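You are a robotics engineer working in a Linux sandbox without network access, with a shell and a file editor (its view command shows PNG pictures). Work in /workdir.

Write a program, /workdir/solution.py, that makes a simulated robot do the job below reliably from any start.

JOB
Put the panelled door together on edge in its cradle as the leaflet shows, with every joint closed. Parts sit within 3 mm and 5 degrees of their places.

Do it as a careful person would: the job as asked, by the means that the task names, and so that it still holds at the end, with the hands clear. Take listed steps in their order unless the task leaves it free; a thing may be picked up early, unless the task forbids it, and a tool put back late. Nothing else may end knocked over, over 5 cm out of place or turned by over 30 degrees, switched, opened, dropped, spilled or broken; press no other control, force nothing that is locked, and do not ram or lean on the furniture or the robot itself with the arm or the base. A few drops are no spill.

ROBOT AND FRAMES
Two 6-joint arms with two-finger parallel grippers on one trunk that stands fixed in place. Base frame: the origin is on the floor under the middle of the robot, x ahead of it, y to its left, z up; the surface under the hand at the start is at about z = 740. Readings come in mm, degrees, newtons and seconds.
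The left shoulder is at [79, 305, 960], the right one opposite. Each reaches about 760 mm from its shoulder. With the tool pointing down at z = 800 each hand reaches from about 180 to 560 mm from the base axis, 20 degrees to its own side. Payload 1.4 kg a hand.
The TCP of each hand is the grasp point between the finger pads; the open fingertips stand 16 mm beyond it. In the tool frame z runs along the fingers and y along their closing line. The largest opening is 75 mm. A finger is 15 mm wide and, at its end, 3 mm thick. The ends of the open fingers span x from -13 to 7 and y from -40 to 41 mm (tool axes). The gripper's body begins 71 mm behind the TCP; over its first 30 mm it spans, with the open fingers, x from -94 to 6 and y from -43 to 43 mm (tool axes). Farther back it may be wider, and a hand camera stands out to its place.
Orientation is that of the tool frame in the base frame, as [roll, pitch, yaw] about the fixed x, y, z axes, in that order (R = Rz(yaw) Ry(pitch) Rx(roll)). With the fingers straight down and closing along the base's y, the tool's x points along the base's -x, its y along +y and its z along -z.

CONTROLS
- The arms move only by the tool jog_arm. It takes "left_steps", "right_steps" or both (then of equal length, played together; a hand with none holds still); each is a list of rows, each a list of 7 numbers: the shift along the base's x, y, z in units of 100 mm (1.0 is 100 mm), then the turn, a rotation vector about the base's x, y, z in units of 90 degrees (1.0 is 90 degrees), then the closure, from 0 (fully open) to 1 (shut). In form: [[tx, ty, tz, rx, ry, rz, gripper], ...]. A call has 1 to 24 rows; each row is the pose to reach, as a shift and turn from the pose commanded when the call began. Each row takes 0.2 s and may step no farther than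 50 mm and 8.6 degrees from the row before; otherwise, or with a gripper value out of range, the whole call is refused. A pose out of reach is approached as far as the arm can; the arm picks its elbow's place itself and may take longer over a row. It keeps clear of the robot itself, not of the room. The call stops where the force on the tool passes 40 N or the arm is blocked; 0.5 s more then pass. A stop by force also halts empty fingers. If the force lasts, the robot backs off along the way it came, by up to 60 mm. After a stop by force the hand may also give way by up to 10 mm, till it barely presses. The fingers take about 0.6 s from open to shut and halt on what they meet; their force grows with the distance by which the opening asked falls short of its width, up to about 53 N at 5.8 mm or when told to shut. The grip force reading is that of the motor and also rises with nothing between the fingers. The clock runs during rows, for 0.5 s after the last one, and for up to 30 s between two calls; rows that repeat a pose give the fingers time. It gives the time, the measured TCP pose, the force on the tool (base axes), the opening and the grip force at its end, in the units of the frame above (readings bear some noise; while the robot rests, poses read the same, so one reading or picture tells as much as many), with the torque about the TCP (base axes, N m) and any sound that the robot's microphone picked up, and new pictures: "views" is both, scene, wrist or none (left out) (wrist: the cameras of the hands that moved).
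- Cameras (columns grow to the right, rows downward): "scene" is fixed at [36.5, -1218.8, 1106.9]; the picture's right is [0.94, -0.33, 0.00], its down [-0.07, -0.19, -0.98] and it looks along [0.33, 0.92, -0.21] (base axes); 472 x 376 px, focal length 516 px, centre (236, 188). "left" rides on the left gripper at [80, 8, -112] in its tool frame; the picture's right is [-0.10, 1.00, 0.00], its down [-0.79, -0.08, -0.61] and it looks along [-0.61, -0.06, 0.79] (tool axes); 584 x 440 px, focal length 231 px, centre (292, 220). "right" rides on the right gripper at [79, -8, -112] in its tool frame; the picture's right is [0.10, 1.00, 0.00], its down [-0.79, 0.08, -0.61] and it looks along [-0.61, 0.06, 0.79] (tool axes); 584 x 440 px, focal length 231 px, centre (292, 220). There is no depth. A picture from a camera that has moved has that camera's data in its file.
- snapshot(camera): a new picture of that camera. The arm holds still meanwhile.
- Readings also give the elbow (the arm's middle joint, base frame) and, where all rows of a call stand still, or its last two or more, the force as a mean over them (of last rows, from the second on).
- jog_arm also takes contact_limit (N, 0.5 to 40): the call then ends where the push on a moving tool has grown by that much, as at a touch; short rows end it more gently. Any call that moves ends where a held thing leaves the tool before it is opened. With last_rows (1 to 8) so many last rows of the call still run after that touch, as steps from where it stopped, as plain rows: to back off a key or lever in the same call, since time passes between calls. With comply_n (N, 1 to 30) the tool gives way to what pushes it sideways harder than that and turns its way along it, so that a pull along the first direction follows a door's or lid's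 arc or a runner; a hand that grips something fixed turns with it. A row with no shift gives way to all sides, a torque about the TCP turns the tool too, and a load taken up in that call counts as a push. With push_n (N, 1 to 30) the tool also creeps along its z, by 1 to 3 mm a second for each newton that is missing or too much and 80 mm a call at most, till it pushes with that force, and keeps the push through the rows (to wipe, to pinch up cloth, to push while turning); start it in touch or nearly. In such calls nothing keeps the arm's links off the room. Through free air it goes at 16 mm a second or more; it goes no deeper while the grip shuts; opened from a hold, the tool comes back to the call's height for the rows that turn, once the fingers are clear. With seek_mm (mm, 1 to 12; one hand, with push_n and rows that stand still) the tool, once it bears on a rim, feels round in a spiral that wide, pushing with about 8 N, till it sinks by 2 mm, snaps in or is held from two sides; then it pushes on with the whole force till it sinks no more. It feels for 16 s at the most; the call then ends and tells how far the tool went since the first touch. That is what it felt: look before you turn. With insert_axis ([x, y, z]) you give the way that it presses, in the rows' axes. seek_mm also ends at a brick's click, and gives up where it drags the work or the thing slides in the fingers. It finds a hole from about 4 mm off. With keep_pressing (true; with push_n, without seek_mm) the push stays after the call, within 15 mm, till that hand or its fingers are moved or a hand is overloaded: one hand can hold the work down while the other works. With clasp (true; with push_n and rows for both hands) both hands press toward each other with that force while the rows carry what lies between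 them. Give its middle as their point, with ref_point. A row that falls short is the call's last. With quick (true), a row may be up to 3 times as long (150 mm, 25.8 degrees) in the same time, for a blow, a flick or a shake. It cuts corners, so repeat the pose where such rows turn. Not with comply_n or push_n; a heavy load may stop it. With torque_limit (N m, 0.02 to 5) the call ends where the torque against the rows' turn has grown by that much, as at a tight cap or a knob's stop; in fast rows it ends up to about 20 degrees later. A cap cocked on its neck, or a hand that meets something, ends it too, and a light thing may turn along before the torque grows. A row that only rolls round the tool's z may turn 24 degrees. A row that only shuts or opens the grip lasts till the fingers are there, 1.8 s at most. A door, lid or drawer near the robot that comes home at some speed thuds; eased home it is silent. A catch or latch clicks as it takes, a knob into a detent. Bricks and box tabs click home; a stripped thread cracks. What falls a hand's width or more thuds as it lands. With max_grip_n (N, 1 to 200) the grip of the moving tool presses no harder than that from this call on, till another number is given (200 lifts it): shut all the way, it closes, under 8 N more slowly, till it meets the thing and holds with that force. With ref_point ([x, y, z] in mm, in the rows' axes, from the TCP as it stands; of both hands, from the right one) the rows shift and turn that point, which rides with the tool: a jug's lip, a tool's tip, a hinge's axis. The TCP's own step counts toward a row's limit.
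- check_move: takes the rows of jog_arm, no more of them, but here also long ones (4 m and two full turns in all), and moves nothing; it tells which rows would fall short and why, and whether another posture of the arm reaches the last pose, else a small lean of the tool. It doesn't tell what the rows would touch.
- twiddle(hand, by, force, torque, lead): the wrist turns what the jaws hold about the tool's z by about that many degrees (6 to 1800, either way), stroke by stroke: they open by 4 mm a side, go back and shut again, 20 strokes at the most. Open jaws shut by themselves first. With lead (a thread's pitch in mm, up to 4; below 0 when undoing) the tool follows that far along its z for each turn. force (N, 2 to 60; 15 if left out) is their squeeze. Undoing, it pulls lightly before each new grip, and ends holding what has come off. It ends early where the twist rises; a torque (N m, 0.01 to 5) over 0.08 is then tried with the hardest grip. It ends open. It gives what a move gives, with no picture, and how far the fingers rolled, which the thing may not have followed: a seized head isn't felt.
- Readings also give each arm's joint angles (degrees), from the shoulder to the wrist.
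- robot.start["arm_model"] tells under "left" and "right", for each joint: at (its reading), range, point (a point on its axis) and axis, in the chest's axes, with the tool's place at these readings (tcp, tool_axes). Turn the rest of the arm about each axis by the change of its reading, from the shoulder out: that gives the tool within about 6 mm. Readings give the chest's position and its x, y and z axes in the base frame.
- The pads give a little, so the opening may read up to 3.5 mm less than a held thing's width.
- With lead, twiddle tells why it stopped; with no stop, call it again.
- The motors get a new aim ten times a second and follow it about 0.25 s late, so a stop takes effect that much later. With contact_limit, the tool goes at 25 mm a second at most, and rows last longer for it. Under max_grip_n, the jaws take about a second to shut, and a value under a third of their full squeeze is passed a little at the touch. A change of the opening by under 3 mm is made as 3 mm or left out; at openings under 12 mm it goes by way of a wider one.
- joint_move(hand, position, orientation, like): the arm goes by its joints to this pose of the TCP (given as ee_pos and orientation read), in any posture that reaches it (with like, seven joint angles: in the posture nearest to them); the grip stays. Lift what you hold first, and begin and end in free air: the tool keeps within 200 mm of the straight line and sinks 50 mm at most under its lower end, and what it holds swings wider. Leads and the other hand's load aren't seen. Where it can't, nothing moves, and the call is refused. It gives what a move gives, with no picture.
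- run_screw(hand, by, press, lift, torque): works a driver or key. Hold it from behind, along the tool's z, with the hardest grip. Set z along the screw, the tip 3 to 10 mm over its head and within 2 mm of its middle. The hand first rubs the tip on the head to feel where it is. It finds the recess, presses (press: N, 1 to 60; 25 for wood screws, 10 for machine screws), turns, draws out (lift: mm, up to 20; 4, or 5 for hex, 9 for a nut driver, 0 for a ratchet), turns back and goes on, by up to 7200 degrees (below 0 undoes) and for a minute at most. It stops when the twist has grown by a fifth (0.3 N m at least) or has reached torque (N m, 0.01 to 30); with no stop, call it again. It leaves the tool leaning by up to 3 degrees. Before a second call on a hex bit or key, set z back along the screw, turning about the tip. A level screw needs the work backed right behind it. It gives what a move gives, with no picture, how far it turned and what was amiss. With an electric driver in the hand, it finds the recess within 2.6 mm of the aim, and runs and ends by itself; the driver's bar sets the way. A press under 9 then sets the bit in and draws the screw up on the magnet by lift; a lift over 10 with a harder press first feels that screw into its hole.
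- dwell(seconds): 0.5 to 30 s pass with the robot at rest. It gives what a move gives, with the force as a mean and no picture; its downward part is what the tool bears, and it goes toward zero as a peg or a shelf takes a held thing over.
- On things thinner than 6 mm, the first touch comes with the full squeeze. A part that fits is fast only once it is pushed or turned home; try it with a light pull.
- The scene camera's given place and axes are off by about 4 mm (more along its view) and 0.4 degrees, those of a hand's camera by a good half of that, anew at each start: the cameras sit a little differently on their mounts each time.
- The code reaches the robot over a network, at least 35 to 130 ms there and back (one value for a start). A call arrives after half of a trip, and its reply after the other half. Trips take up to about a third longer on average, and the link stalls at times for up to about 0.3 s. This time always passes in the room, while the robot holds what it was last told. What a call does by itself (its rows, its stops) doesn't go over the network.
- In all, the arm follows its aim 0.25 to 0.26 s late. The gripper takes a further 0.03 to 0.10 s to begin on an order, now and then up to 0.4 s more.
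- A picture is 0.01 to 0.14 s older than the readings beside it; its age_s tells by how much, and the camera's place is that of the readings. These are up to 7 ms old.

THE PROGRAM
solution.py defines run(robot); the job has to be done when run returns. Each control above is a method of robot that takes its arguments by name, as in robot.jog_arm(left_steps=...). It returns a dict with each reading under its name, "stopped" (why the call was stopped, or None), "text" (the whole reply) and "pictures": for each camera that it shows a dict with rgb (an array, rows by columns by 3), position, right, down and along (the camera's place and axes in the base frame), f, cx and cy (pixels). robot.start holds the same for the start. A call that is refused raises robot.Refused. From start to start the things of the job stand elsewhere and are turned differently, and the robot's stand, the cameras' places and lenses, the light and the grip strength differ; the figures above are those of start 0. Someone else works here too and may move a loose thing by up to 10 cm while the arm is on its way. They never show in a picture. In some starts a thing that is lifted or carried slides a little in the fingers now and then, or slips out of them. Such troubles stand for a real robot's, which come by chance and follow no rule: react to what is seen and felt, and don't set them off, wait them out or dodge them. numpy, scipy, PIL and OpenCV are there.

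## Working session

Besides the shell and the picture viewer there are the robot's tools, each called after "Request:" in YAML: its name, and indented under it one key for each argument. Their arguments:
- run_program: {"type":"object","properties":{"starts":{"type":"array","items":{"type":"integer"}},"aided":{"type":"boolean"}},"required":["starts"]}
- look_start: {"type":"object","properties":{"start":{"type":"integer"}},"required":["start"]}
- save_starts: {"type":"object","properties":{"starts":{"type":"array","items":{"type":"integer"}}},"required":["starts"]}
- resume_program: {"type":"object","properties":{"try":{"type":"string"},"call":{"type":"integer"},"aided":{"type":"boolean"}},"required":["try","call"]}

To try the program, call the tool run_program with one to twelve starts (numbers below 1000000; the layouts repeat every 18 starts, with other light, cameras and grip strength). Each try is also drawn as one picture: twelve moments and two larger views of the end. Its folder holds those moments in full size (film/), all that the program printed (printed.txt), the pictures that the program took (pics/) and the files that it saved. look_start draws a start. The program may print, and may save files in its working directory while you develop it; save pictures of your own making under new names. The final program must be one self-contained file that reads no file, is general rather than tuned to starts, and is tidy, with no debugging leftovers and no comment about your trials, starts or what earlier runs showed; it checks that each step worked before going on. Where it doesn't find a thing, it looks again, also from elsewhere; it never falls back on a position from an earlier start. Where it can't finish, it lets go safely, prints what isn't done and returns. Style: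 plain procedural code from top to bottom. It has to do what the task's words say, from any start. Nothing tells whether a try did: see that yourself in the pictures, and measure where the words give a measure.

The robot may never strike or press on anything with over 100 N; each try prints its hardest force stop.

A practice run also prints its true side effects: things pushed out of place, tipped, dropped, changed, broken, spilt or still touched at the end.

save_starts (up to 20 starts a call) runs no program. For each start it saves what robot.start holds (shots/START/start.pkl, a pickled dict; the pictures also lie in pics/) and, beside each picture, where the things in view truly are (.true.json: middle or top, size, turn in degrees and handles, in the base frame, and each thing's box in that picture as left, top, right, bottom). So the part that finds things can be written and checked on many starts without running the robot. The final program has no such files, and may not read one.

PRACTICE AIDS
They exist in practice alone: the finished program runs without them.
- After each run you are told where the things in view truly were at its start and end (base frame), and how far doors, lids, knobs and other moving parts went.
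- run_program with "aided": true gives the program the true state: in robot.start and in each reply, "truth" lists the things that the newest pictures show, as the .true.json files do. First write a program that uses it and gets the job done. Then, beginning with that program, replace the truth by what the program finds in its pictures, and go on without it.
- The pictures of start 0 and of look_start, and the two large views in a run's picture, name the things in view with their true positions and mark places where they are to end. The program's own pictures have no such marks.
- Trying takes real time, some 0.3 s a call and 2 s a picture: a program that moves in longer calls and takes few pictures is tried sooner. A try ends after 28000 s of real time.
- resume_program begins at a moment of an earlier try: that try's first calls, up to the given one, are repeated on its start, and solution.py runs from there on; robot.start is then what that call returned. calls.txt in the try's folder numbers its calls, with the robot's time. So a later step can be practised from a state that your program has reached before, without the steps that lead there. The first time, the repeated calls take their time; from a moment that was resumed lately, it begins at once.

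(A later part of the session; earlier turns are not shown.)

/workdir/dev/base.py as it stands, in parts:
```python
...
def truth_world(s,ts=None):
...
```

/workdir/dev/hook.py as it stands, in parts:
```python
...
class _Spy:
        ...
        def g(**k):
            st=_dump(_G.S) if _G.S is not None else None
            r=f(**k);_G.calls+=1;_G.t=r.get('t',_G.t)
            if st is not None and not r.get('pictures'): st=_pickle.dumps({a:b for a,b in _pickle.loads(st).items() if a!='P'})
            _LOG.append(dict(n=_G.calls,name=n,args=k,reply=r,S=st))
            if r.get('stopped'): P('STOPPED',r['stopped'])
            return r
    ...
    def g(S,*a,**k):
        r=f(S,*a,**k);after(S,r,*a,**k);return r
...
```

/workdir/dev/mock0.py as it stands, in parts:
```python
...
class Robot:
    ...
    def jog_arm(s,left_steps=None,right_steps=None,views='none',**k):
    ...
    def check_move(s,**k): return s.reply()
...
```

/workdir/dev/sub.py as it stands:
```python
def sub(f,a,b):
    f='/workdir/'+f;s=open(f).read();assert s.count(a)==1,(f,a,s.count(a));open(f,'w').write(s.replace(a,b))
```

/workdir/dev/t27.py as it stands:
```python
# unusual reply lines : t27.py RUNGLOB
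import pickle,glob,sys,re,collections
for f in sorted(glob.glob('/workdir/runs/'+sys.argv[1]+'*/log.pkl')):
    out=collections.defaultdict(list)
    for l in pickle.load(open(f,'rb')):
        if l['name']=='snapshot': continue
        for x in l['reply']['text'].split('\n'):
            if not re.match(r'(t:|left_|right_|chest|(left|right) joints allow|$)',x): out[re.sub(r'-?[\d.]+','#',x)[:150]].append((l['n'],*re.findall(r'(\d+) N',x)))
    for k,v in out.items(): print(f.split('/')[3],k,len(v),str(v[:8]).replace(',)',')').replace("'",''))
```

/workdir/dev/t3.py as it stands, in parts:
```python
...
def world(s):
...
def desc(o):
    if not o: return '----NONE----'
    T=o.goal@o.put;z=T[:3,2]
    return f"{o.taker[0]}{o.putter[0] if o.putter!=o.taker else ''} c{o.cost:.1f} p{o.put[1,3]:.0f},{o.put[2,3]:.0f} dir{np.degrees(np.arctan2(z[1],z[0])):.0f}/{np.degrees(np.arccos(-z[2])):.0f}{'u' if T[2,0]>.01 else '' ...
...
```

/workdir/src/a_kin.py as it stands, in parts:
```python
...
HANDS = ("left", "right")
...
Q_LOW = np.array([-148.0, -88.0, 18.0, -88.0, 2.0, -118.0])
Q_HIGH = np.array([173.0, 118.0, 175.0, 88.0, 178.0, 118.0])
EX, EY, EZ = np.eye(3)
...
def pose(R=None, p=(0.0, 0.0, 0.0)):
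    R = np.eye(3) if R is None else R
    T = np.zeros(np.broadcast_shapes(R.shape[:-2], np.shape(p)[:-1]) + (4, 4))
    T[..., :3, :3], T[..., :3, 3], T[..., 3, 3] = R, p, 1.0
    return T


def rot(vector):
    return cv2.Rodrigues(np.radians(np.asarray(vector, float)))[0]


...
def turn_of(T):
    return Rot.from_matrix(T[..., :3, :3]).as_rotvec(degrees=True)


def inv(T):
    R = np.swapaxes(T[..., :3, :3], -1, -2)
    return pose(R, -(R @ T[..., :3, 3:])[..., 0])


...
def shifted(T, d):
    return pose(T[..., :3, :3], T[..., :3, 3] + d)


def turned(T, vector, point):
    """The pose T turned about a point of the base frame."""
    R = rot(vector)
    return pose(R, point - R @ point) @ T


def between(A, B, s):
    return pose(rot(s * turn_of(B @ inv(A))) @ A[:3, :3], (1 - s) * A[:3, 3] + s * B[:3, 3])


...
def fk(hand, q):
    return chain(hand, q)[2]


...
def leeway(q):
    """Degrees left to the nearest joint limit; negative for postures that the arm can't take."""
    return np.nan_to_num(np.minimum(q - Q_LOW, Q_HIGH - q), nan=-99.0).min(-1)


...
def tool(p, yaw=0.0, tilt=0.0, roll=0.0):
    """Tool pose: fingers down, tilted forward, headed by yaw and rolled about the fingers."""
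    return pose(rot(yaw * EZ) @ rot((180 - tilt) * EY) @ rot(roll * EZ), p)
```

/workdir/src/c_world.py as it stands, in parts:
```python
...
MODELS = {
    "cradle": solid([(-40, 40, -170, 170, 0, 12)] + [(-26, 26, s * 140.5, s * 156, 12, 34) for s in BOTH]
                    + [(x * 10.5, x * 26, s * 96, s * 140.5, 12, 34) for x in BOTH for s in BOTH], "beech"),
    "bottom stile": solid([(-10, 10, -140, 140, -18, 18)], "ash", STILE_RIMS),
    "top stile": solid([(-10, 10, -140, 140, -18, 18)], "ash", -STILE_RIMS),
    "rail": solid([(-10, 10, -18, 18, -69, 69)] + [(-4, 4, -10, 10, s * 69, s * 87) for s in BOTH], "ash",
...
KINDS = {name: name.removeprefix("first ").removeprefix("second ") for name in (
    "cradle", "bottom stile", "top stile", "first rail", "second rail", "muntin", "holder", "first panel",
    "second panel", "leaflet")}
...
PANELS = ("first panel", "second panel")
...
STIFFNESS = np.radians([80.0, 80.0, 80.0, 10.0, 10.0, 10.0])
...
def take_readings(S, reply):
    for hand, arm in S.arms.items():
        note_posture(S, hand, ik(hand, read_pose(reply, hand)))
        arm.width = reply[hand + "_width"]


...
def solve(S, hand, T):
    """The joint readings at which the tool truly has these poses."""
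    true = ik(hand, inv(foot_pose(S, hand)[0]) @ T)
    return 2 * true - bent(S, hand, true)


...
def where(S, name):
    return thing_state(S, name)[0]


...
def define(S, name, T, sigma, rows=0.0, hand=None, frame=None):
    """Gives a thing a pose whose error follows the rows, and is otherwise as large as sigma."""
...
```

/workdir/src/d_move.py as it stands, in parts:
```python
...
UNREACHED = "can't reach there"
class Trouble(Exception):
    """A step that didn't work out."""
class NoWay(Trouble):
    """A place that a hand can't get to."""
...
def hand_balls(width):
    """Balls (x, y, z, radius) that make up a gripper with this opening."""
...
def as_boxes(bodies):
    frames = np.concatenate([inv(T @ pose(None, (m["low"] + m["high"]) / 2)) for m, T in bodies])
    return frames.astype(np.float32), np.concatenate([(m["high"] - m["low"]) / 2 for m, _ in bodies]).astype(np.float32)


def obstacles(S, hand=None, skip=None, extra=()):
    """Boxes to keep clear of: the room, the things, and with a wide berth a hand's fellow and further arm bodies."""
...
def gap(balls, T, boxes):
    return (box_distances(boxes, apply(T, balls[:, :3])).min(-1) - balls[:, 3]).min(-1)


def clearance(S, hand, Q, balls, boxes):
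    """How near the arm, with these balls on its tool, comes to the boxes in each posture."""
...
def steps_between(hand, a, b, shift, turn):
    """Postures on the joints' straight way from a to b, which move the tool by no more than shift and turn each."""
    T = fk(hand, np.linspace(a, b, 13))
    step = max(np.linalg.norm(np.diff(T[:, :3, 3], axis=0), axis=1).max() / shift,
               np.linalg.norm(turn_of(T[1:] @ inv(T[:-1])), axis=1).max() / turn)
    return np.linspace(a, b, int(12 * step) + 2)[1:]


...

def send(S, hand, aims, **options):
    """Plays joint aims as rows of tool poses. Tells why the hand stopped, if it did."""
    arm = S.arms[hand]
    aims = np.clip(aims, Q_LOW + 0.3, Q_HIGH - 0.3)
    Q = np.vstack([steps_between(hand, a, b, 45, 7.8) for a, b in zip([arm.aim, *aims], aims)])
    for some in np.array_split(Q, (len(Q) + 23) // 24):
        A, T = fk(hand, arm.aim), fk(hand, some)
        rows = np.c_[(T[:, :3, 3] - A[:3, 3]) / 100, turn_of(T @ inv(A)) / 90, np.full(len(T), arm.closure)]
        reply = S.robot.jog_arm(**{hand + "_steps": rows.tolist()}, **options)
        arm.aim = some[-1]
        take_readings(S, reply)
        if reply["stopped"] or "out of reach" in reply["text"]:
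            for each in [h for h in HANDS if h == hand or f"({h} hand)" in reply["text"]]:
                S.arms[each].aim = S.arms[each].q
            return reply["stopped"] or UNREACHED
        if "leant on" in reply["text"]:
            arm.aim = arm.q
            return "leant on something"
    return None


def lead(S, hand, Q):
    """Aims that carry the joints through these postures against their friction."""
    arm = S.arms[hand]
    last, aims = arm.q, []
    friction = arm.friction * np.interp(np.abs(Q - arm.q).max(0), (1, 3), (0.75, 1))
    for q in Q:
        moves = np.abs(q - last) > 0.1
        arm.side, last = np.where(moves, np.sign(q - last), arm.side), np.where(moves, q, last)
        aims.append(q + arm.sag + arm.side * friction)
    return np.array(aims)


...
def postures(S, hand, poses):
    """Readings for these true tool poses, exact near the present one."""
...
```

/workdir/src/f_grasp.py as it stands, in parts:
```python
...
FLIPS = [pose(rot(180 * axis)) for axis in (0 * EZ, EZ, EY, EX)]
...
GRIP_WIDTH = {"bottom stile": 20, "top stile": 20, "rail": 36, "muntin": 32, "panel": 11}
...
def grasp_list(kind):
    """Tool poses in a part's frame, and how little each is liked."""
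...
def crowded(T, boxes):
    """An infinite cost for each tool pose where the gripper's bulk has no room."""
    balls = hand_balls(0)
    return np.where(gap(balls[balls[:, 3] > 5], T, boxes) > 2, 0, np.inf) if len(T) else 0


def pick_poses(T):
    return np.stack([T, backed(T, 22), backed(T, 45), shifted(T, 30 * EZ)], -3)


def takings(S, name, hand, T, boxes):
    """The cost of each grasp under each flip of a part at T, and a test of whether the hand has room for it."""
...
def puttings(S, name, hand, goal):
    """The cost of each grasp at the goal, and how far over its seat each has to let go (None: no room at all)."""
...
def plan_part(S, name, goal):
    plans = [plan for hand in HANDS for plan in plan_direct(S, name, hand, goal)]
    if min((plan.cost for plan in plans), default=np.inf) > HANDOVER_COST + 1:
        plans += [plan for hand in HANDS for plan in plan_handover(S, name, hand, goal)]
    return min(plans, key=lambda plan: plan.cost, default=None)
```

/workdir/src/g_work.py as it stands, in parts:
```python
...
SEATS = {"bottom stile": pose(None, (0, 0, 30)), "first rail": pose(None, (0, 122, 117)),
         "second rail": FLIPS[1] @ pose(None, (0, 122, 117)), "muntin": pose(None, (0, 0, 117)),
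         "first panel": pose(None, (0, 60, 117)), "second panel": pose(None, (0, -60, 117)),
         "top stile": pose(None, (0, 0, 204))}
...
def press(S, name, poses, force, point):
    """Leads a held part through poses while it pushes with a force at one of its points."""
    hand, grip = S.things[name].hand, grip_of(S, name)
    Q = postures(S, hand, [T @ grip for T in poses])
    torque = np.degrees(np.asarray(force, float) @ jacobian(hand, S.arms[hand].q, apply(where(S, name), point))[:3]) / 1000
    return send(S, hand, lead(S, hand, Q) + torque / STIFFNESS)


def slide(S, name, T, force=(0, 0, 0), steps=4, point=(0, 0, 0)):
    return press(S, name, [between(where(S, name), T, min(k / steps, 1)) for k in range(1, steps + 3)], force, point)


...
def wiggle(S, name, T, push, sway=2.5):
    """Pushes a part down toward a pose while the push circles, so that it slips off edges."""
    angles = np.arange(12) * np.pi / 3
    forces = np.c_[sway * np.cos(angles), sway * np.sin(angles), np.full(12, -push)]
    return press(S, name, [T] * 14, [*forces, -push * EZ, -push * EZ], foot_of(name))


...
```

```bash
cd /workdir; cat > dev/t28.py <<'E'
__name__='x'
exec(open('/workdir/dev/t3.py').read())
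for s in range(18):
    W=truth_world(s);H=W['holder'];print(s,CR[s],H[:2,3],'%.0f'%np.degrees(np.arctan2(H[1,0],H[0,0])))
G,dis=grasp_list('panel')
S=world(0)
# feasibility map: best leeway of a square grasp of a panel at (x,y)
for h in HANDS:
  print(h,'   x:',*['%4d'%x for x in range(300,700,20)])
  for y in range(200,-521,-40):
    o=[]
    for x in range(300,700,20):
        T=pose(None,(x,y,823))@np.array(FLIPS)[:,None]@G;T=T[T[...,2,3]>823]
        o.append('%4d'%leeway(solve(S,h,pick_poses(T))).min(-1).max())
    print('%10d'%y,*o)
E
timeout 600 python3 dev/t28.py
```

```text
0 (470, -30) [ 566.  -348.5] 147
1 (370, 70) [ 471. -231.] -157
2 (470, 70) [ 564.  -276.5] 163
3 (470, -30) [ 655. -342.] 148
4 (420, 170) [ 538.5 -119.5] 152
5 (470, 170) [ 581.5 -100.5] 172
6 (470, 120) [ 584. -103.] 176
7 (520, 170) [ 637.5 -118.5] -153
8 (520, 170) [ 616.5 -176. ] 154
9 (420, -30) [ 539.  -286.5] 176
10 (470, 20) [ 585.5 -244. ] -174
11 (520, -30) [ 632.  -359.5] -174
12 (470, 20) [ 642.  -258.5] -143
13 (370, -30) [ 450.5 -311. ] -166
14 (470, 70) [ 671.5 -176.5] -177
15 (420, 120) [ 537. -100.] 176
16 (420, 120) [ 555. -140.] -164
17 (370, 120) [ 558. -140.] -178
left    x:  300  320  340  360  380  400  420  440  460  480  500  520  540  560  580  600  620  640  660  680
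       200   41   41   41   39   38   37   35   33   31   29   25   21   17   10  -99  -99  -99  -99  -99  -99
       160   44   46   47   46   45   43   41   40   37   34   31   27   23   17    6  -99  -99  -99  -99  -99
       120   48   49   51   51   50   48   45   44   43   39   36   33   30   27   19  -99  -99  -99  -99  -99
        80   52   54   53   53   52   51   49   46   46   44   40   37   35   29   24   11   -1   -1   -1  -99
        40   56   57   56   55   54   54   51   48   47   46   42   40   36   33   27   19    9    5    2  -99
         0   60   59   58   57   56   55   52   51   49   48   44   41   40   34   26   20   13    8    2  -99
       -40   63   61   60   59   58   55   54   52   51   48   47   42   37   32   27   21   15   10  -99  -99
       -80   65   63   62   60   58   56   55   53   51   49   44   40   36   31   25   20   15   10  -99  -99
      -120   65   64   62   60   59   58   56   52   51   47   42   38   35   30   25   19   14  -99  -99  -99
      -160   65   64   63   62   60   56   55   50   49   45   40   36   32   28   23   19  -99  -99  -99  -99
      -200   67   65   61   60   57   54   52   49   45   43   38   35   31   27   20  -99  -99  -99  -99  -99
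      -240   64   62   60   58   55   53   49   47   43   40   36   32   29   16  -99  -99  -99  -99  -99  -99
      -280   62   61   57   55   53   50   47   44   41   37   34   25    3  -99  -99  -99  -99  -99  -99  -99
      -320   61   58   55   53   51   48   45   42   37   27   12  -99  -99  -99  -99  -99  -99  -99  -99  -99
      -360   57   55   51   49   45   40   35   26   11  -99  -99  -99  -99  -99  -99  -99  -99  -99  -99  -99
      -400   46   44   40   36   29   19  -99  -99  -99  -99  -99  -99  -99  -99  -99  -99  -99  -99  -99  -99
      -440   31   25   15  -99  -99  -99  -99  -99  -99  -99  -99  -99  -99  -99  -99  -99  -99  -99  -99  -99
      -480  -99  -99  -99  -99  -99  -99  -99  -99  -99  -99  -99  -99  -99  -99  -99  -99  -99  -99  -99  -99
      -520  -99  -99  -99  -99  -99  -99  -99  -99  -99  -99  -99  -99  -99  -99  -99  -99  -99  -99  -99  -99
right    x:  300  320  340  360  380  400  420  440  460  480  500  520  540  560  580  600  620  640  660  680
       200   67   65   61   60   57   54   52   49   45   43   38   35   31   27   20  -99  -99  -99  -99  -99
       160   65   64   63   62   60   56   55   50   49   45   40   36   32   28   23   19  -99  -99  -99  -99
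       120   65   64   62   60   59   58   56   52   51   47   42   38   35   30   25   19   14  -99  -99  -99
        80   65   63   62   60   58   56   55   53   51   49   44   40   36   31   25   20   15   10  -99  -99
        40   63   61   60   59   58   55   54   52   51   48   47   42   37   32   27   21   15   10  -99  -99
         0   60   59   58   57   56   55   52   51   49   48   44   41   40   34   26   20   13    8    2  -99
       -40   56   57   56   55   54   54   51   48   47   46   42   40   36   33   27   19    9    5    2  -99
       -80   52   54   53   53   52   51   49   46   46   44   40   37   35   29   24   11   -1   -1   -1  -99
      -120   48   49   51   51   50   48   45   44   43   39   36   33   30   27   19  -99  -99  -99  -99  -99
      -160   44   46   47   46   45   43   41   40   37   34   31   27   23   17    6  -99  -99  -99  -99  -99
      -200   41   41   41   39   38   37   35   33   31   29   25   21   17   10  -99  -99  -99  -99  -99  -99
      -240   36   35   35   34   33   32   30   28   26   23   20   16   11    3  -99  -99  -99  -99  -99  -99
      -280   32   32   32   31   30   29   27   25   23   20   17   13    8    0  -99  -99  -99  -99  -99  -99
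      -320   32   32   32   31   30   29   27   25   23   20   17   13    8    0  -99  -99  -99  -99  -99  -99
      -360   36   35   35   34   33   32   30   28   26   23   20   16   11    3  -99  -99  -99  -99  -99  -99
      -400   41   41   41   39   38   37   35   33   31   29   25   21   17   10  -99  -99  -99  -99  -99  -99
      -440   44   46   47   46   45   43   41   40   37   34   31   27   23   17    6  -99  -99  -99  -99  -99
      -480   48   49   51   51   50   48   45   44   43   39   36   33   30   27   19  -99  -99  -99  -99  -99
      -520   52   54   53   53   52   51   49   46   46   44   40   37   35   29   24   11   -1   -1   -1  -99
```

```bash
cd /workdir; cat > dev/t29.py <<'E'
__name__='x'
exec(open('/workdir/dev/t3.py').read())
G,dis=grasp_list('panel')
for s in (7,8,9,10,11,14,5,2,3,12):
    S=world(s);c=where(S,'cradle')
    for n in list(SEATS)[:4]: define(S,n,c@SEATS[n],.1)
    print(s,CR[s],where(S,'holder')[:2,3],np.degrees(np.arctan2(*where(S,'holder')[1::-1,1])))
    for n in PANELS:
      for drag in (0,30):
        o=[]
        for h in HANDS:
          o.append(h[0])
          for d in (-40,-32,-24,-16,-8,0,8,16,24,32,40):
            T=shifted(where(S,n),-drag*EX)@np.array(FLIPS)[:,None]@G;T=T[T[...,2,3]>where(S,n)[2,3]]
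            T[:,:3,:3]=rot(d*EZ)@T[:,:3,:3];poses=pick_poses(T)
            l=leeway(solve(S,h,poses)).min(-1).max()
            o.append('%3d'%l if l>-5 else '  .')
        print('   ',n[:3],drag,'\t',where(S,n)[:2,3].round(),' '.join(o),flush=True)
E
timeout 600 python3 dev/t29.py
```

```text
7 (520, 170) [ 637.5 -118.5] -63.0
    fir 0 	 [ 614. -130.] l   .  12  25  34  44  52  56  58  58  58  57 r  36  24   .   .   .   .   .  25  35  44  51
    fir 30 	 [ 614. -130.] l   6  20  30  41  49  57  63  62  63  63  62 r  42  33   9   .   .   .  14  35  42  48  54
    sec 0 	 [ 661. -107.] l   .   .   .  25  36  46  50  51  52  53  52 r  24   1   .   .   .   .   .   5  23  33  43
    sec 30 	 [ 661. -107.] l   .   8  20  31  41  50  57  57  58  58  58 r  32  20   .   .   .   .   .  16  29  39  46
8 (520, 170) [ 616.5 -176. ] -116.00000000000001
    fir 0 	 [ 593. -165.] l   .   .   .   .   .   .   .   .   .  23  36 r  73  71  65  60  54  48  41  29   8   .   .
    fir 30 	 [ 593. -165.] l   .   .   .   .   .   .   .   .  23  34  43 r  72  73  68  62  57  51  45  34  19   8   0
    sec 0 	 [ 640. -187.] l   .   .   .   .   .   .   .   .   .   .   . r  71  65  58  52  46  38  29  -1   .   .   .
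    sec 30 	 [ 640. -187.] l   .   .   .   .   .   .   .   .   .   .  15 r  73  68  62  56  51  46  36  21   .   .   .
9 (420, -30) [ 539.  -286.5] -94.0
    fir 0 	 [ 513. -285.] l   .   .   .   .   .  15  31  39  44  46  47 r  59  54  46  40  28  17  16  23  35  45  52
    fir 30 	 [ 513. -285.] l   .   .   .   .  19  31  41  48  50  52  52 r  58  54  49  42  31  22  21  26  37  45  52
    sec 0 	 [ 565. -288.] l   .   .   .   .   .   .   .   .  21  29  33 r  56  50  45  33  17   0   0  14  30  42  48
    sec 30 	 [ 565. -288.] l   .   .   .   .   .   .  14  29  37  40  43 r  58  52  46  37  24  11  11  20  33  45  50
10 (470, 20) [ 585.5 -244. ] -84.0
    fir 0 	 [ 560. -247.] l   .   .   .   .   8  28  38  44  46  48  48 r  52  47  38  24   8   .   8  24  38  47  52
    fir 30 	 [ 560. -247.] l   .   .   .  15  28  39  47  50  52  53  53 r  56  48  42  29  17   9  15  28  41  47  55
    sec 0 	 [ 611. -241.] l   .   .   .   .   .   .   .  22  31  35  37 r  48  43  34  10   .   .   .   8  33  42  48
    sec 30 	 [ 611. -241.] l   .   .   .   .   .  15  31  38  43  42  43 r  52  47  36  21   .   .   .  19  34  46  51
11 (520, -30) [ 632.  -359.5] -84.0
    fir 0 	 [ 606. -362.] l   .   .   .   .   .   .   .   .   .   .   . r  39  28   .   .   .   .  27  36  45  51  57
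    fir 30 	 [ 606. -362.] l   .   .   .   .   .   .   .   .   .   .   . r  41  29  12   .   .   9  31  41  50  54  60
    sec 0 	 [ 658. -357.] l   .   .   .   .   .   .   .   .   .   .   . r  27   2   .   .   .   .   .  22  32  42  49
    sec 30 	 [ 658. -357.] l   .   .   .   .   .   .   .   .   .   .   . r  36  24   .   .   .   .  14  31  40  46  53
14 (470, 70) [ 671.5 -176.5] -87.0
    fir 0 	 [ 646. -178.] l   .   .   .   .   .   .   .  18  31  37  40 r  47  40  30  20   .   .   .   .   .  19  33
    fir 30 	 [ 646. -178.] l   .   .   .   .   .   0  27  38  44  46  48 r  52  45  39  30   .   .   .   .   .  29  37
    sec 0 	 [ 697. -175.] l   .   .   .   .   .   .   .   .   .   .   6 r  41  29  15   3   .   .   .   .   .   2  15
    sec 30 	 [ 697. -175.] l   .   .   .   .   .   .   .   .  15  27  32 r  44  36  26   9   .   .   .   .   .   4  26
5 (470, 170) [ 581.5 -100.5] -98.0
    fir 0 	 [556. -97.] l   .   .   .   .   1  18  30  40  47  55  63 r  71  65  60  54  48  39  29   6   .   .   6
    fir 30 	 [556. -97.] l   .   .   .   .   9  27  37  45  52  59  67 r  73  67  61  56  51  44  34  18   8   4  12
    sec 0 	 [ 607. -104.] l   .   .   .   .   .  -1  18  29  39  48  56 r  66  58  52  45  38  29   .   .   .   .   .
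    sec 30 	 [ 607. -104.] l   .   .   .   .   0  13  25  35  44  52  60 r  68  62  56  51  45  35  21   .   .   .   .
2 (470, 70) [ 564.  -276.5] -107.0
    fir 0 	 [ 539. -269.] l   .   .   .   .   .   .   .   .  22  34  39 r  68  63  57  50  45  33  19  12  13  22  34
    fir 30 	 [ 539. -269.] l   .   .   .   .   .   .   0  27  39  45  47 r  67  63  58  53  46  37  25  18  18  25  37
    sec 0 	 [ 589. -284.] l   .   .   .   .   .   .   .   .   .   .   . r  64  58  53  47  37  24   .   .   .  15  33
    sec 30 	 [ 589. -284.] l   .   .   .   .   .   .   .   .   .  10  24 r  65  60  54  48  40  28  11   3   9  22  35
3 (470, -30) [ 655. -342.] -122.0
    fir 0 	 [ 633. -328.] l   .   .   .   .   .   .   .   .   .   .   . r  67  60  55  48  42  34  10   .   .   .   .
    fir 30 	 [ 633. -328.] l   .   .   .   .   .   .   .   .   .   .   . r  69  64  58  53  47  37  26   .   .   .   5
    sec 0 	 [ 677. -356.] l   .   .   .   .   .   .   .   .   .   .   . r  62  53  46  37  28  15   .   .   .   .   .
    sec 30 	 [ 677. -356.] l   .   .   .   .   .   .   .   .   .   .   . r  64  56  50  43  36  24   .   .   .   .   .
12 (470, 20) [ 642.  -258.5] -52.99999999999999
    fir 0 	 [ 621. -274.] l   .   .   .   .  13  20  22  20  12   .   . r   .   .   .   4  31  41  49  54  59  66  72
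    fir 30 	 [ 621. -274.] l   .   .  13  26  33  36  37  35  31  21   . r   0   .   2  18  35  44  51  57  62  68  73
    sec 0 	 [ 663. -243.] l   .   .   .   .   .   1  10  10   .   .   . r   .   .   .   .   8  28  38  45  52  59  67
    sec 30 	 [ 663. -243.] l   .   .   .  11  24  30  32  31  28  19   . r   .   .   .   .  21  35  43  50  56  62  69
```

```bash
cd /workdir; cat > dev/t30.py <<'E'
__name__='x'
exec(open('/workdir/dev/t3.py').read())
for s in map(int,sys.argv[1].split(',')):
  for th in (0,-24,-16,-8,8,16,24):
    S=world(s);c=where(S,'cradle');t=time.time()
    for n in list(SEATS)[:4]: define(S,n,c@SEATS[n],.1)
    p=where(S,'first panel')[:3,3]
    for n in('first panel','second panel','holder'): define(S,n,turned(where(S,n),th*EZ,p),.1)
    o=[]
    for n in PANELS:
        o.append(desc(plan_part(S,n,c@SEATS[n])));define(S,n,c@SEATS[n],.1)
    print(s,th,'%.0fs'%(time.time()-t),' | '.join(o),flush=True)
E
(timeout 550 python3 dev/t30.py 7,8,9 > /tmp/a.txt &  timeout 550 python3 dev/t30.py 10,11,14 > /tmp/b.txt; wait); cat /tmp/a.txt /tmp/b.txt
```

```text
7 0 2s ----NONE---- | lr c7.9 p-10,66 dir90/85 h24.0 z1017
7 -24 1s lr c10.8 p0,52 dir90/95 h60.0 z1091 | ----NONE----
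7 -16 1s lr c10.4 p0,52 dir90/95 h60.0 z1091 | ----NONE----
7 -8 1s ----NONE---- | lr c8.7 p-20,66 dir90/85 h24.0 z1091
7 8 1s lr c11.1 p-10,66 dir90/100 h60.0 z1112 | ----NONE----
7 16 1s lr c8.3 p-10,66 dir90/100 h60.0 z1112 | ----NONE----
7 24 1s lr c7.8 p-10,66 dir90/100 h60.0 z977 | ----NONE----
8 0 1s ----NONE---- | r c3.5 p0,66 dir90/90 h36.0
8 -24 1s ----NONE---- | r c3.5 p-10,66 dir90/85 h24.0
8 -16 1s ----NONE---- | r c3.4 p0,66 dir90/90 h36.0
8 -8 1s ----NONE---- | r c3.4 p0,66 dir90/90 h36.0
8 8 1s ----NONE---- | r c4.2 p0,52 dir90/80 h36.0
8 16 1s ----NONE---- | r c7.9 p0,52 dir90/85 h48.0
8 24 1s ----NONE---- | ----NONE----
9 0 3s r c4.2 p10,36 dir90/45 h24.0 | ----NONE----
9 -24 0s r c2.3 p20,52 dir90/60 h24.0 | r c1.2 p0,52 dir90/55 h12.0
9 -16 0s r c2.3 p20,52 dir90/60 h24.0 | r c1.2 p0,52 dir90/55 h12.0
9 -8 0s r c2.3 p20,52 dir90/60 h24.0 | r c3.3 p10,36 dir90/45 h12.0
9 8 3s l c5.1 p40,66 dir-90/75 h24.0 | ----NONE----
9 16 2s r c2.9 p10,36 dir90/45 h24.0 | r c6.5 p40,36 dir90/45 h60.0
9 24 1s r c3.3 p40,52 dir90/60 h36.0 | r c1.5 p10,52 dir90/55 h12.0
10 0 1s ----NONE---- | ----NONE----
10 -24 2s r c4.1 p30,66 dir90/70 h24.0 | r c2.1 p0,52 dir90/60 h12.0
10 -16 2s r c4.4 p30,66 dir90/70 h24.0 | ----NONE----
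10 -8 2s rl c9.5 p-10,52 dir-90/60 h12.0 z1142 | ----NONE----
10 8 2s rl c9.8 p-10,52 dir-90/60 h12.0 z1022 | ----NONE----
10 16 3s rl c6.1 p-10,52 dir-90/60 h12.0 z1022 | lr c8.2 p0,52 dir90/55 h12.0 z1136
10 24 2s rl c6.0 p-10,52 dir-90/60 h12.0 z1022 | r c2.1 p0,52 dir90/60 h12.0
11 0 1s ----NONE---- | ----NONE----
11 -24 1s ----NONE---- | ----NONE----
11 -16 1s ----NONE---- | ----NONE----
11 -8 1s ----NONE---- | ----NONE----
11 8 2s r c6.6 p10,66 dir90/75 h60.0 | ----NONE----
11 16 3s r c8.3 p20,66 dir90/70 h36.0 | r c6.2 p0,52 dir90/70 h24.0
11 24 2s r c6.1 p10,66 dir90/75 h60.0 | r c6.5 p20,66 dir90/70 h12.0
14 0 1s ----NONE---- | ----NONE----
14 -24 2s r c4.7 p10,66 dir90/75 h60.0 | r c4.0 p0,52 dir90/80 h36.0
14 -16 2s r c5.0 p10,66 dir90/75 h60.0 | ----NONE----
14 -8 1s ----NONE---- | ----NONE----
14 8 1s ----NONE---- | ----NONE----
14 16 1s ----NONE---- | ----NONE----
14 24 1s lr c9.3 p0,66 dir90/95 h48.0 z1112 | ----NONE----
```

```bash
cd /workdir; cat > dev/t31.py <<'E'
__name__='x'
exec(open('/workdir/dev/t3.py').read())
G,dis=grasp_list('panel')
def gd(g):
    z=g[:3,2];return f"p{g[1,3]:.0f},{g[2,3]:.0f} t{np.degrees(np.arctan2(z[1],-z[2])):.0f}{'u' if g[2,0]*abs(z[1])>.01 else 'd'}"
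for s in (8,7):
    S=world(s);c=where(S,'cradle')
    for n in list(SEATS)[:4]: define(S,n,c@SEATS[n],.1)
    n=PANELS[0];goal=c@SEATS[n]
    for h in HANDS:
        cost,height=puttings(S,n,h,goal)
        ks=np.flatnonzero(np.isfinite(cost));print(s,h,len(ks))
        tc,room=takings(S,n,h,where(S,n),obstacles(S))
        for k in ks[np.argsort(cost[ks])]:
            if height(k) is not None:
                T=shifted(goal@G[k],np.array([height(k),150,170])[:,None]*EZ)
                print('  ',gd(G[k]),'c%.1f'%cost[k],height(k),leeway(solve(S,h,T)).round(),'take',tc[:,k].round(1),[int(room(f,k)) for f in range(4) if np.isfinite(tc[f,k])],leeway(solve(S,h,pick_poses(where(S,n)@G[k]))).round())
E
timeout 550 python3 dev/t31.py
```

```text
8 left 0
8 right 12
   p-10,66 t100d c1.8 60.0 [35. 27. 22.] take [inf inf inf inf] [] [-99. -99. -99. -99.]
   p0,66 t100d c2.0 60.0 [31. 21. 16.] take [inf inf inf inf] [] [-99. -99. -99. -99.]
   p0,52 t95d c2.4 60.0 [31. 20. 13.] take [inf inf inf inf] [] [-99. -99. -99. -99.]
   p0,66 t95d c6.1 48.0 [31. 16.  6.] take [inf inf inf inf] [] [-99. -99. -99. -99.]
7 left 0
7 right 12
   p-10,66 t100d c1.8 60.0 [35. 27. 22.] take [inf inf inf inf] [] [-99. -99. -99. -99.]
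   p0,66 t100d c2.0 60.0 [31. 21. 16.] take [inf inf inf inf] [] [-99. -99. -99. -99.]
   p0,52 t95d c2.4 60.0 [31. 20. 13.] take [inf inf inf inf] [] [-99. -99. -99. -99.]
   p0,66 t95d c6.1 48.0 [31. 16.  6.] take [inf inf inf inf] [] [-99. -99. -99. -99.]
```

```bash
cd /workdir; cat > dev/t32.py <<'E'
__name__='x'
exec(open('/workdir/dev/t3.py').read())
S=world(8);c=where(S,'cradle')
for n in list(SEATS)[:4]: define(S,n,c@SEATS[n],.1)
n=PANELS[0];print(where(S,n))
for f in (0,1):
  for t in (80,85,90,95,100):
    T=where(S,n)@FLIPS[f]@tool((0,0,66),90,t)
    print(f,t,T[:3,2],solve(S,'right',T),leeway(solve(S,'right',pick_poses(T))),crowded(T[None],obstacles(S)),clearance(S,'right',np.nan_to_num(solve(S,'right',T)),hand_balls(29),obstacles(S)))
goal=c@SEATS[n]
for t in (70,75,80,85,90,95,100):
  for y,z in ((-40,66),(-20,66),(0,66),(0,52),(0,36),(0,15),(20,52)):
    T=shifted(goal@tool((0,y,z),90,t),np.array([0,24,48,72,96,150,170])[:,None]*EZ);Q=solve(S,'right',T)
    print(t,y,z,leeway(Q).round(),clearance(S,'right',np.nan_to_num(Q),hand_balls(21),obstacles(S,skip=n)).round(), gap(hand_balls(23),tool((0,y,z),90,t),as_boxes([(MODELS['panel'],pose())])).round(1))
E
timeout 550 python3 dev/t32.py
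```

```text
[[  -0.9    -0.44    0.    593.  ]
 [   0.44   -0.9     0.   -165.  ]
 [   0.      0.      1.    823.  ]
 [   0.      0.      0.      1.  ]]
0 80 [-0.43 -0.89 -0.17] [nan nan nan nan nan nan] [-99. -99. -99. -99.] [0.] [52.]
0 85 [-0.44 -0.9  -0.09] [nan nan nan nan nan nan] [-99. -99. -99. -99.] [0.] [52.]
0 90 [-0.44 -0.9   0.  ] [nan nan nan nan nan nan] [-99. -99. -99. -99.] [0.] [52.]
0 95 [-0.44 -0.9   0.09] [nan nan nan nan nan nan] [-99. -99. -99. -99.] [0.] [52.]
0 100 [-0.43 -0.89  0.17] [nan nan nan nan nan nan] [-99. -99. -99. -99.] [0.] [52.]
1 80 [ 0.43  0.89 -0.17] [ -0.66  43.47  99.87 -31.54  27.08 -20.14] [25.08 22.82 20.4  25.08] [0.] [9.01]
1 85 [ 0.44  0.9  -0.09] [ -1.3   46.39 102.3  -47.47  25.15 -10.73] [23.15 20.69 18.04 23.15] [0.] [9.14]
1 90 [0.44 0.9  0.  ] [ -1.8   50.62 103.07 -64.31  24.2    0.  ] [22.2  19.65 16.89 22.2 ] [0.] [9.4]
1 95 [0.44 0.9  0.09] [ -2.17  55.87 101.85 -80.55  24.35  11.16] [ 7.45  4.16  0.42 11.5 ] [0.] [9.]
1 100 [0.43 0.89 0.17] [ -2.38  61.54  98.84 -94.73  25.58  21.66] [ -6.73 -11.17 -16.26  -3.22] [0.] [9.]
70 -40 66 [ 21.  15.   2. -99. -99. -99. -99.] [-34. -34. -28.  52.  52.  52.  52.] 6.0
70 -20 66 [  3. -99. -99. -99. -99. -99. -99.] [-26.  52.  52.  52.  52.  52.  52.] 6.0
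70 0 66 [-99. -99. -99. -99. -99. -99. -99.] [52. 52. 52. 52. 52. 52. 52.] 6.0
70 0 52 [-99. -99. -99. -99. -99. -99. -99.] [52. 52. 52. 52. 52. 52. 52.] 6.0
70 0 36 [-99. -99. -99. -99. -99. -99. -99.] [52. 52. 52. 52. 52. 52. 52.] 3.8
70 0 15 [-99. -99. -99. -99. -99. -99. -99.] [52. 52. 52. 52. 52. 52. 52.] -4.2
70 20 52 [-99. -99. -99. -99. -99. -99. -99.] [52. 52. 52. 52. 52. 52. 52.] -6.4
75 -40 66 [ 31.  28.  23.  16.   2. -99. -99.] [-34. -34. -32. -26.  -2.  52.  52.] 6.0
75 -20 66 [ 22.  17.  10. -99. -99. -99. -99.] [-22. -22. -22.  52.  52.  52.  52.] 6.0
75 0 66 [  4. -99. -99. -99. -99. -99. -99.] [-9. 52. 52. 52. 52. 52. 52.] 6.0
75 0 52 [  9. -99. -99. -99. -99. -99. -99.] [-12.  52.  52.  52.  52.  52.  52.] 6.0
75 0 36 [ 12.   7. -99. -99. -99. -99. -99.] [-19. -12.  52.  52.  52.  52.  52.] 3.4
75 0 15 [ 14.  11.   6. -99. -99. -99. -99.] [-21. -19. -11.  52.  52.  52.  52.] -0.8
75 20 52 [-99. -99. -99. -99. -99. -99. -99.] [52. 52. 52. 52. 52. 52. 52.] -11.9
80 -40 66 [ 35.  35.  33.  29.  23. -99. -99.] [-34. -34. -34. -28. -14.  52.  52.] 6.0
80 -20 66 [ 31.  28.  24.  19.  10. -99. -99.] [-16. -16. -16. -16.  -6.  52.  52.] 6.0
80 0 66 [ 20.  17.  10. -99. -99. -99. -99.] [-10.   4.   4.  52.  52.  52.  52.] 6.0
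80 0 52 [ 22.  19.  14.   6. -99. -99. -99.] [-13.  -5.   4.   4.  52.  52.  52.] 6.0
80 0 36 [ 23.  21.  18.  12.  -0. -99. -99.] [-21. -10.   2.   4.   4.  52.  52.] 5.0
80 0 15 [ 23.  22.  21.  17.  11. -99. -99.] [-32. -19. -10.   4.   4.  52.  52.] 2.0
80 20 52 [  1. -99. -99. -99. -99. -99. -99.] [-17.  52.  52.  52.  52.  52.  52.] -11.2
85 -40 66 [34. 34. 34. 34. 33. 19.  8.] [-30. -30. -30. -30. -22.  28.  37.] 6.2
85 -20 66 [ 35.  35.  32.  29.  24. -99. -99.] [-11. -10. -10. -10.  -3.  52.  52.] 6.2
85 0 66 [ 27.  25.  23.  18.  10. -99. -99.] [-9.  2. 10. 10. 13. 52. 52.] 6.2
85 0 52 [ 28.  27.  24.  21.  15. -99. -99.] [-22.  -8.  10.  10.  10.  52.  52.] 6.0
85 0 36 [ 28.  28.  26.  23.  19. -99. -99.] [-35. -15.  -3.  10.  10.  52.  52.] 6.0
85 0 15 [ 28.  28.  27.  26.  23.   9. -99.] [-43. -33. -12.  -1.  10.  15.  52.] 6.0
85 20 52 [ 15.  13.   9. -99. -99. -99. -99.] [-20. -13.  10.  52.  52.  52.  52.] -9.8
90 -40 66 [33. 33. 33. 33. 33. 29. 24.] [-23. -23. -23. -23. -19.  18.  35.] 6.5
90 -20 66 [35. 35. 35. 35. 32. 19. 11.] [-25.  -3.  -3.  -3.  -2.  26.  38.] 6.5
90 0 66 [ 31.  30.  28.  26.  22. -99. -99.] [-24.  -3.  17.  17.  17.  52.  52.] 6.5
90 0 52 [ 31.  31.  29.  27.  24.   9. -99.] [-37. -14.   5.  17.  17.  32.  52.] 6.0
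90 0 36 [30. 31. 30. 29. 26. 16.  7.] [-42. -30.  -7.  13.  17.  26.  34.] 6.0
90 0 15 [29. 30. 31. 30. 29. 21. 16.] [-50. -42. -27.  -5.  16.  18.  26.] 6.0
90 20 52 [ 20.  19.  18.  15.   9. -99. -99.] [-25. -19.   3.   3.   3.  52.  52.] -9.0
95 -40 66 [33. 33. 33. 33. 33. 33. 32.] [-29. -15. -15. -15. -15.  11.  29.] 6.7
95 -20 66 [35. 35. 35. 35. 35. 27. 22.] [-40. -16.   5.   5.   5.  24.  36.] 6.3
95 0 66 [31. 32. 31. 29. 27. 16.  6.] [-39. -16.   8.  15.  15.  32.  40.] 6.0
95 0 52 [31. 32. 31. 30. 29. 20. 13.] [-45. -29.  -6.  15.  15.  25.  35.] 6.0
95 0 36 [30. 31. 32. 31. 30. 23. 19.] [-52. -44. -21.   2.  15.  19.  27.] 6.0
95 0 15 [28. 30. 31. 32. 31. 26. 23.] [-53. -49. -42. -19.   5.  15.  19.] 6.0
95 20 52 [ 20.  21.  21.  19.  17. -99. -99.] [-29. -19.  -5.  -5.  -5.  52.  52.] -8.8
100 -40 66 [26. 29. 32. 34. 34. 34. 34.] [-37. -22.  -6.  -6.  -6.  10.  25.] 6.8
100 -20 66 [31. 33. 36. 36. 36. 31. 27.] [-49. -30.  -6.  14.  14.  27.  36.] 6.1
100 0 66 [30. 31. 31. 30. 29. 21. 16.] [-47. -30.  -6.   6.   6.  19.  31.] 6.0
100 0 52 [28. 30. 31. 31. 30. 24. 20.] [-50. -44. -20.   4.   6.  14.  22.] 6.0
100 0 36 [27. 29. 30. 31. 31. 26. 23.] [-55. -47. -36. -12.   6.   7.  15.] 6.0
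100 0 15 [24. 27. 29. 31. 31. 29. 26.] [-55. -55. -47. -33.  -9.   6.   7.] 6.0
100 20 52 [ 17.  19.  20.  20.  19.   8. -99.] [-35. -27. -14. -14. -14.  -5.  52.] -9.1
```

```bash
cd /workdir; cp -r src old/src_028; cat > /tmp/e.py <<'E'
exec(open('dev/sub.py').read())
sub('src/d_move.py','''def send(S, hand, aims, **options):
    """Plays joint aims as rows of tool poses. Tells why the hand stopped, if it did."""
    arm = S.arms[hand]
    aims = np.clip(aims, Q_LOW + 0.3, Q_HIGH - 0.3)
    Q = np.vstack([steps_between(hand, a, b, 45, 7.8) for a, b in zip([arm.aim, *aims], aims)])
    for some in np.array_split(Q, (len(Q) + 23) // 24):
        A, T = fk(hand, arm.aim), fk(hand, some)
        rows = np.c_[(T[:, :3, 3] - A[:3, 3]) / 100, turn_of(T @ inv(A)) / 90, np.full(len(T), arm.closure)]
        reply = S.robot.jog_arm(**{hand + "_steps": rows.tolist()}, **options)
        arm.aim = some[-1]
        take_readings(S, reply)
        if reply["stopped"] or "out of reach" in reply["text"]:
            for each in [h for h in HANDS if h == hand or f"({h} hand)" in reply["text"]]:
                S.arms[each].aim = S.arms[each].q
            return reply["stopped"] or UNREACHED
        if "leant on" in reply["text"]:
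            arm.aim = arm.q
            return "leant on something"
    return None
''','''def as_rows(S, hand, Q):
    """The argument that takes a hand from its present aim through these postures."""
    A, T = fk(hand, S.arms[hand].aim), fk(hand, np.clip(Q, Q_LOW + 0.3, Q_HIGH - 0.3))
    rows = np.c_[(T[:, :3, 3] - A[:3, 3]) / 100, turn_of(T @ inv(A)) / 90, np.full(len(T), S.arms[hand].closure)]
    return {hand + "_steps": rows.tolist()}


def in_reach(S, hand, aims):
    return "fall short" not in S.robot.check_move(**as_rows(S, hand, aims[-24:]))["text"]


def notice_drop(S):
    """Gives a part up for lost if the fingers that held it have shut."""
    for hand, arm in S.arms.items():
        name = arm.holds
        if name and arm.width < 0.3 * GRIP_WIDTH[KINDS[name]]:
            define(S, name, where(S, name), (20, 20, 20, 5, 5, 5))
            arm.holds, S.missing = None, S.missing | {name}
            raise Trouble(f"the {name} has slipped out of the {hand} hand")


def send(S, hand, aims):
    """Plays joint aims as rows of tool poses. Tells why the hand stopped, if it did."""
    arm = S.arms[hand]
    aims = np.clip(aims, Q_LOW + 0.3, Q_HIGH - 0.3)
    Q = np.vstack([steps_between(hand, a, b, 45, 7.8) for a, b in zip([arm.aim, *aims], aims)])
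    for some in np.array_split(Q, (len(Q) + 23) // 24):
        reply = S.robot.jog_arm(**as_rows(S, hand, some))
        arm.aim = some[-1]
        take_readings(S, reply)
        for each in HANDS:
            if reply["stopped"] and (each == hand or f"({each} hand)" in reply["text"]):
                S.arms[each].aim = S.arms[each].q
        if "out of reach" in reply["text"] and not reply["stopped"] and "fall short" in S.robot.check_move(**as_rows(S, hand, some[-1:]))["text"]:
            arm.aim = arm.q
        notice_drop(S)
        if reply["stopped"] or "out of reach" in reply["text"] or "leant on" in reply["text"]:
            return reply["stopped"] or ("leant on something" if "leant on" in reply["text"] else UNREACHED)
    return None
''')
E
grep -n "leant\|options" src/*.py; python3 dev/t27.py 027; python3 dev/t27.py 025;  grep -n "out of reach" -r dev/ex3.py dev/ex8*.py dev/cal*.py 2>/dev/null | head
```

```text
src/d_move.py:143:def send(S, hand, aims, **options):
src/d_move.py:151:        reply = S.robot.jog_arm(**{hand + "_steps": rows.tolist()}, **options)
src/d_move.py:158:        if "leant on" in reply["text"]:
src/d_move.py:160:            return "leant on something"
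src/e_find.py:274:    options = sorted((option for hand in hands for option in viewpoints(S, hand, points, near, far, faces, avoid)),
src/e_find.py:276:    for _, hand, q in options[:4]:
027_start31 the right forearm leant on something, up to # N 11 [(273, 7), (274, 10), (275, 12), (276, 14), (278, 25), (279, 27), (280, 27), (281, 27)]
025_start31 the right forearm leant on something, up to # N 1 [(73, 5)]
```

```bash
cd /workdir; cat > /tmp/e.py <<'E'
exec(open('dev/sub.py').read())
s=open('src/d_move.py').read()
a=s.index('def send(S');b=s.index('def lead(S')
s=s[:a]+'''def notice_drop(S):
    """Gives a part up for lost if the fingers that held it have shut."""
    for hand, arm in S.arms.items():
        name = arm.holds
        if name and arm.width < 0.3 * THICKNESS[KINDS[name]]:
            define(S, name, where(S, name), (20, 20, 20, 5, 5, 5))
            arm.holds, S.missing = None, S.missing | {name}
            raise Trouble(f"the {name} has slipped out of the {hand} hand")


def send(S, hand, aims):
    """Plays joint aims as rows of tool poses, unless they end out of reach. Tells why the hand stopped, if it did."""
    arm = S.arms[hand]
    aims = np.clip(aims, Q_LOW + 0.3, Q_HIGH - 0.3)
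    Q = np.vstack([steps_between(hand, a, b, 45, 7.8) for a, b in zip([arm.aim, *aims], aims)])
    for some in np.array_split(Q, (len(Q) + 23) // 24):
        A, T = fk(hand, arm.aim), fk(hand, some)
        rows = np.c_[(T[:, :3, 3] - A[:3, 3]) / 100, turn_of(T @ inv(A)) / 90, np.full(len(T), arm.closure)]
        steps = {hand + "_steps": rows.tolist()}
        if np.abs(rows[-1, :6]).max() > 1e-4 and f" {len(rows)} (row" in S.robot.check_move(**steps)["text"]:
            return UNREACHED
        reply = S.robot.jog_arm(**steps)
        arm.aim = some[-1]
        take_readings(S, reply)
        for each in HANDS:
            if reply["stopped"] and (each == hand or f"({each} hand)" in reply["text"]):
                S.arms[each].aim = S.arms[each].q
        notice_drop(S)
        if "leant on" in reply["text"]:
            raise Trouble(f"the {hand} arm has touched something")
        if reply["stopped"]:
            return "was stopped"
    return None


'''+s[b:]
open('src/d_move.py','w').write(s)
sub('src/g_work.py','''    return send(S, hand, lead(S, hand, Q) + torque / STIFFNESS)
''','''    aims = lead(S, hand, Q)
    for share in (1, 0.8, 0.6, 0.4, 0):
        if send(S, hand, aims + share * torque / STIFFNESS) != UNREACHED:
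            return
    raise NoWay(f"the {hand} hand {UNREACHED}")
''')
sub('src/g_work.py','''    return press(S, name, [between(''','''    press(S, name, [between(''')
sub('src/g_work.py','''    return press(S, name, [T] * 14''','''    press(S, name, [T] * 14''')
E
python3 /tmp/e.py; grep -n "GRIP_WIDTH" src/*.py
```

```text
src/f_grasp.py:7:GRIP_WIDTH = {"bottom stile": 20, "top stile": 20, "rail": 36, "muntin": 32, "panel": 11}
src/f_grasp.py:41:    fits = gap(hand_balls(GRIP_WIDTH[kind] + 12), G, as_boxes([(MODELS[kind], pose())])) > 3
src/f_grasp.py:76:        return np.all(clearance(S, hand, Q, hand_balls(GRIP_WIDTH[kind] + 18), boxes) > (0.5, 3, 6))
src/f_grasp.py:87:    boxes, balls = obstacles(S, skip=name), hand_balls(GRIP_WIDTH[kind] + 10)
src/f_grasp.py:153:    balls, body = hand_balls(GRIP_WIDTH[kind] + 18), gripper_body(GRIP_WIDTH[kind] + 18)
src/g_work.py:17:    width, planned = GRIP_WIDTH[KINDS[name]], where(S, name)
src/g_work.py:69:    set_fingers(S, giver, GRIP_WIDTH[KINDS[name]] + 18)
src/g_work.py:211:    set_fingers(S, hand, GRIP_WIDTH[kind] + 14)
```

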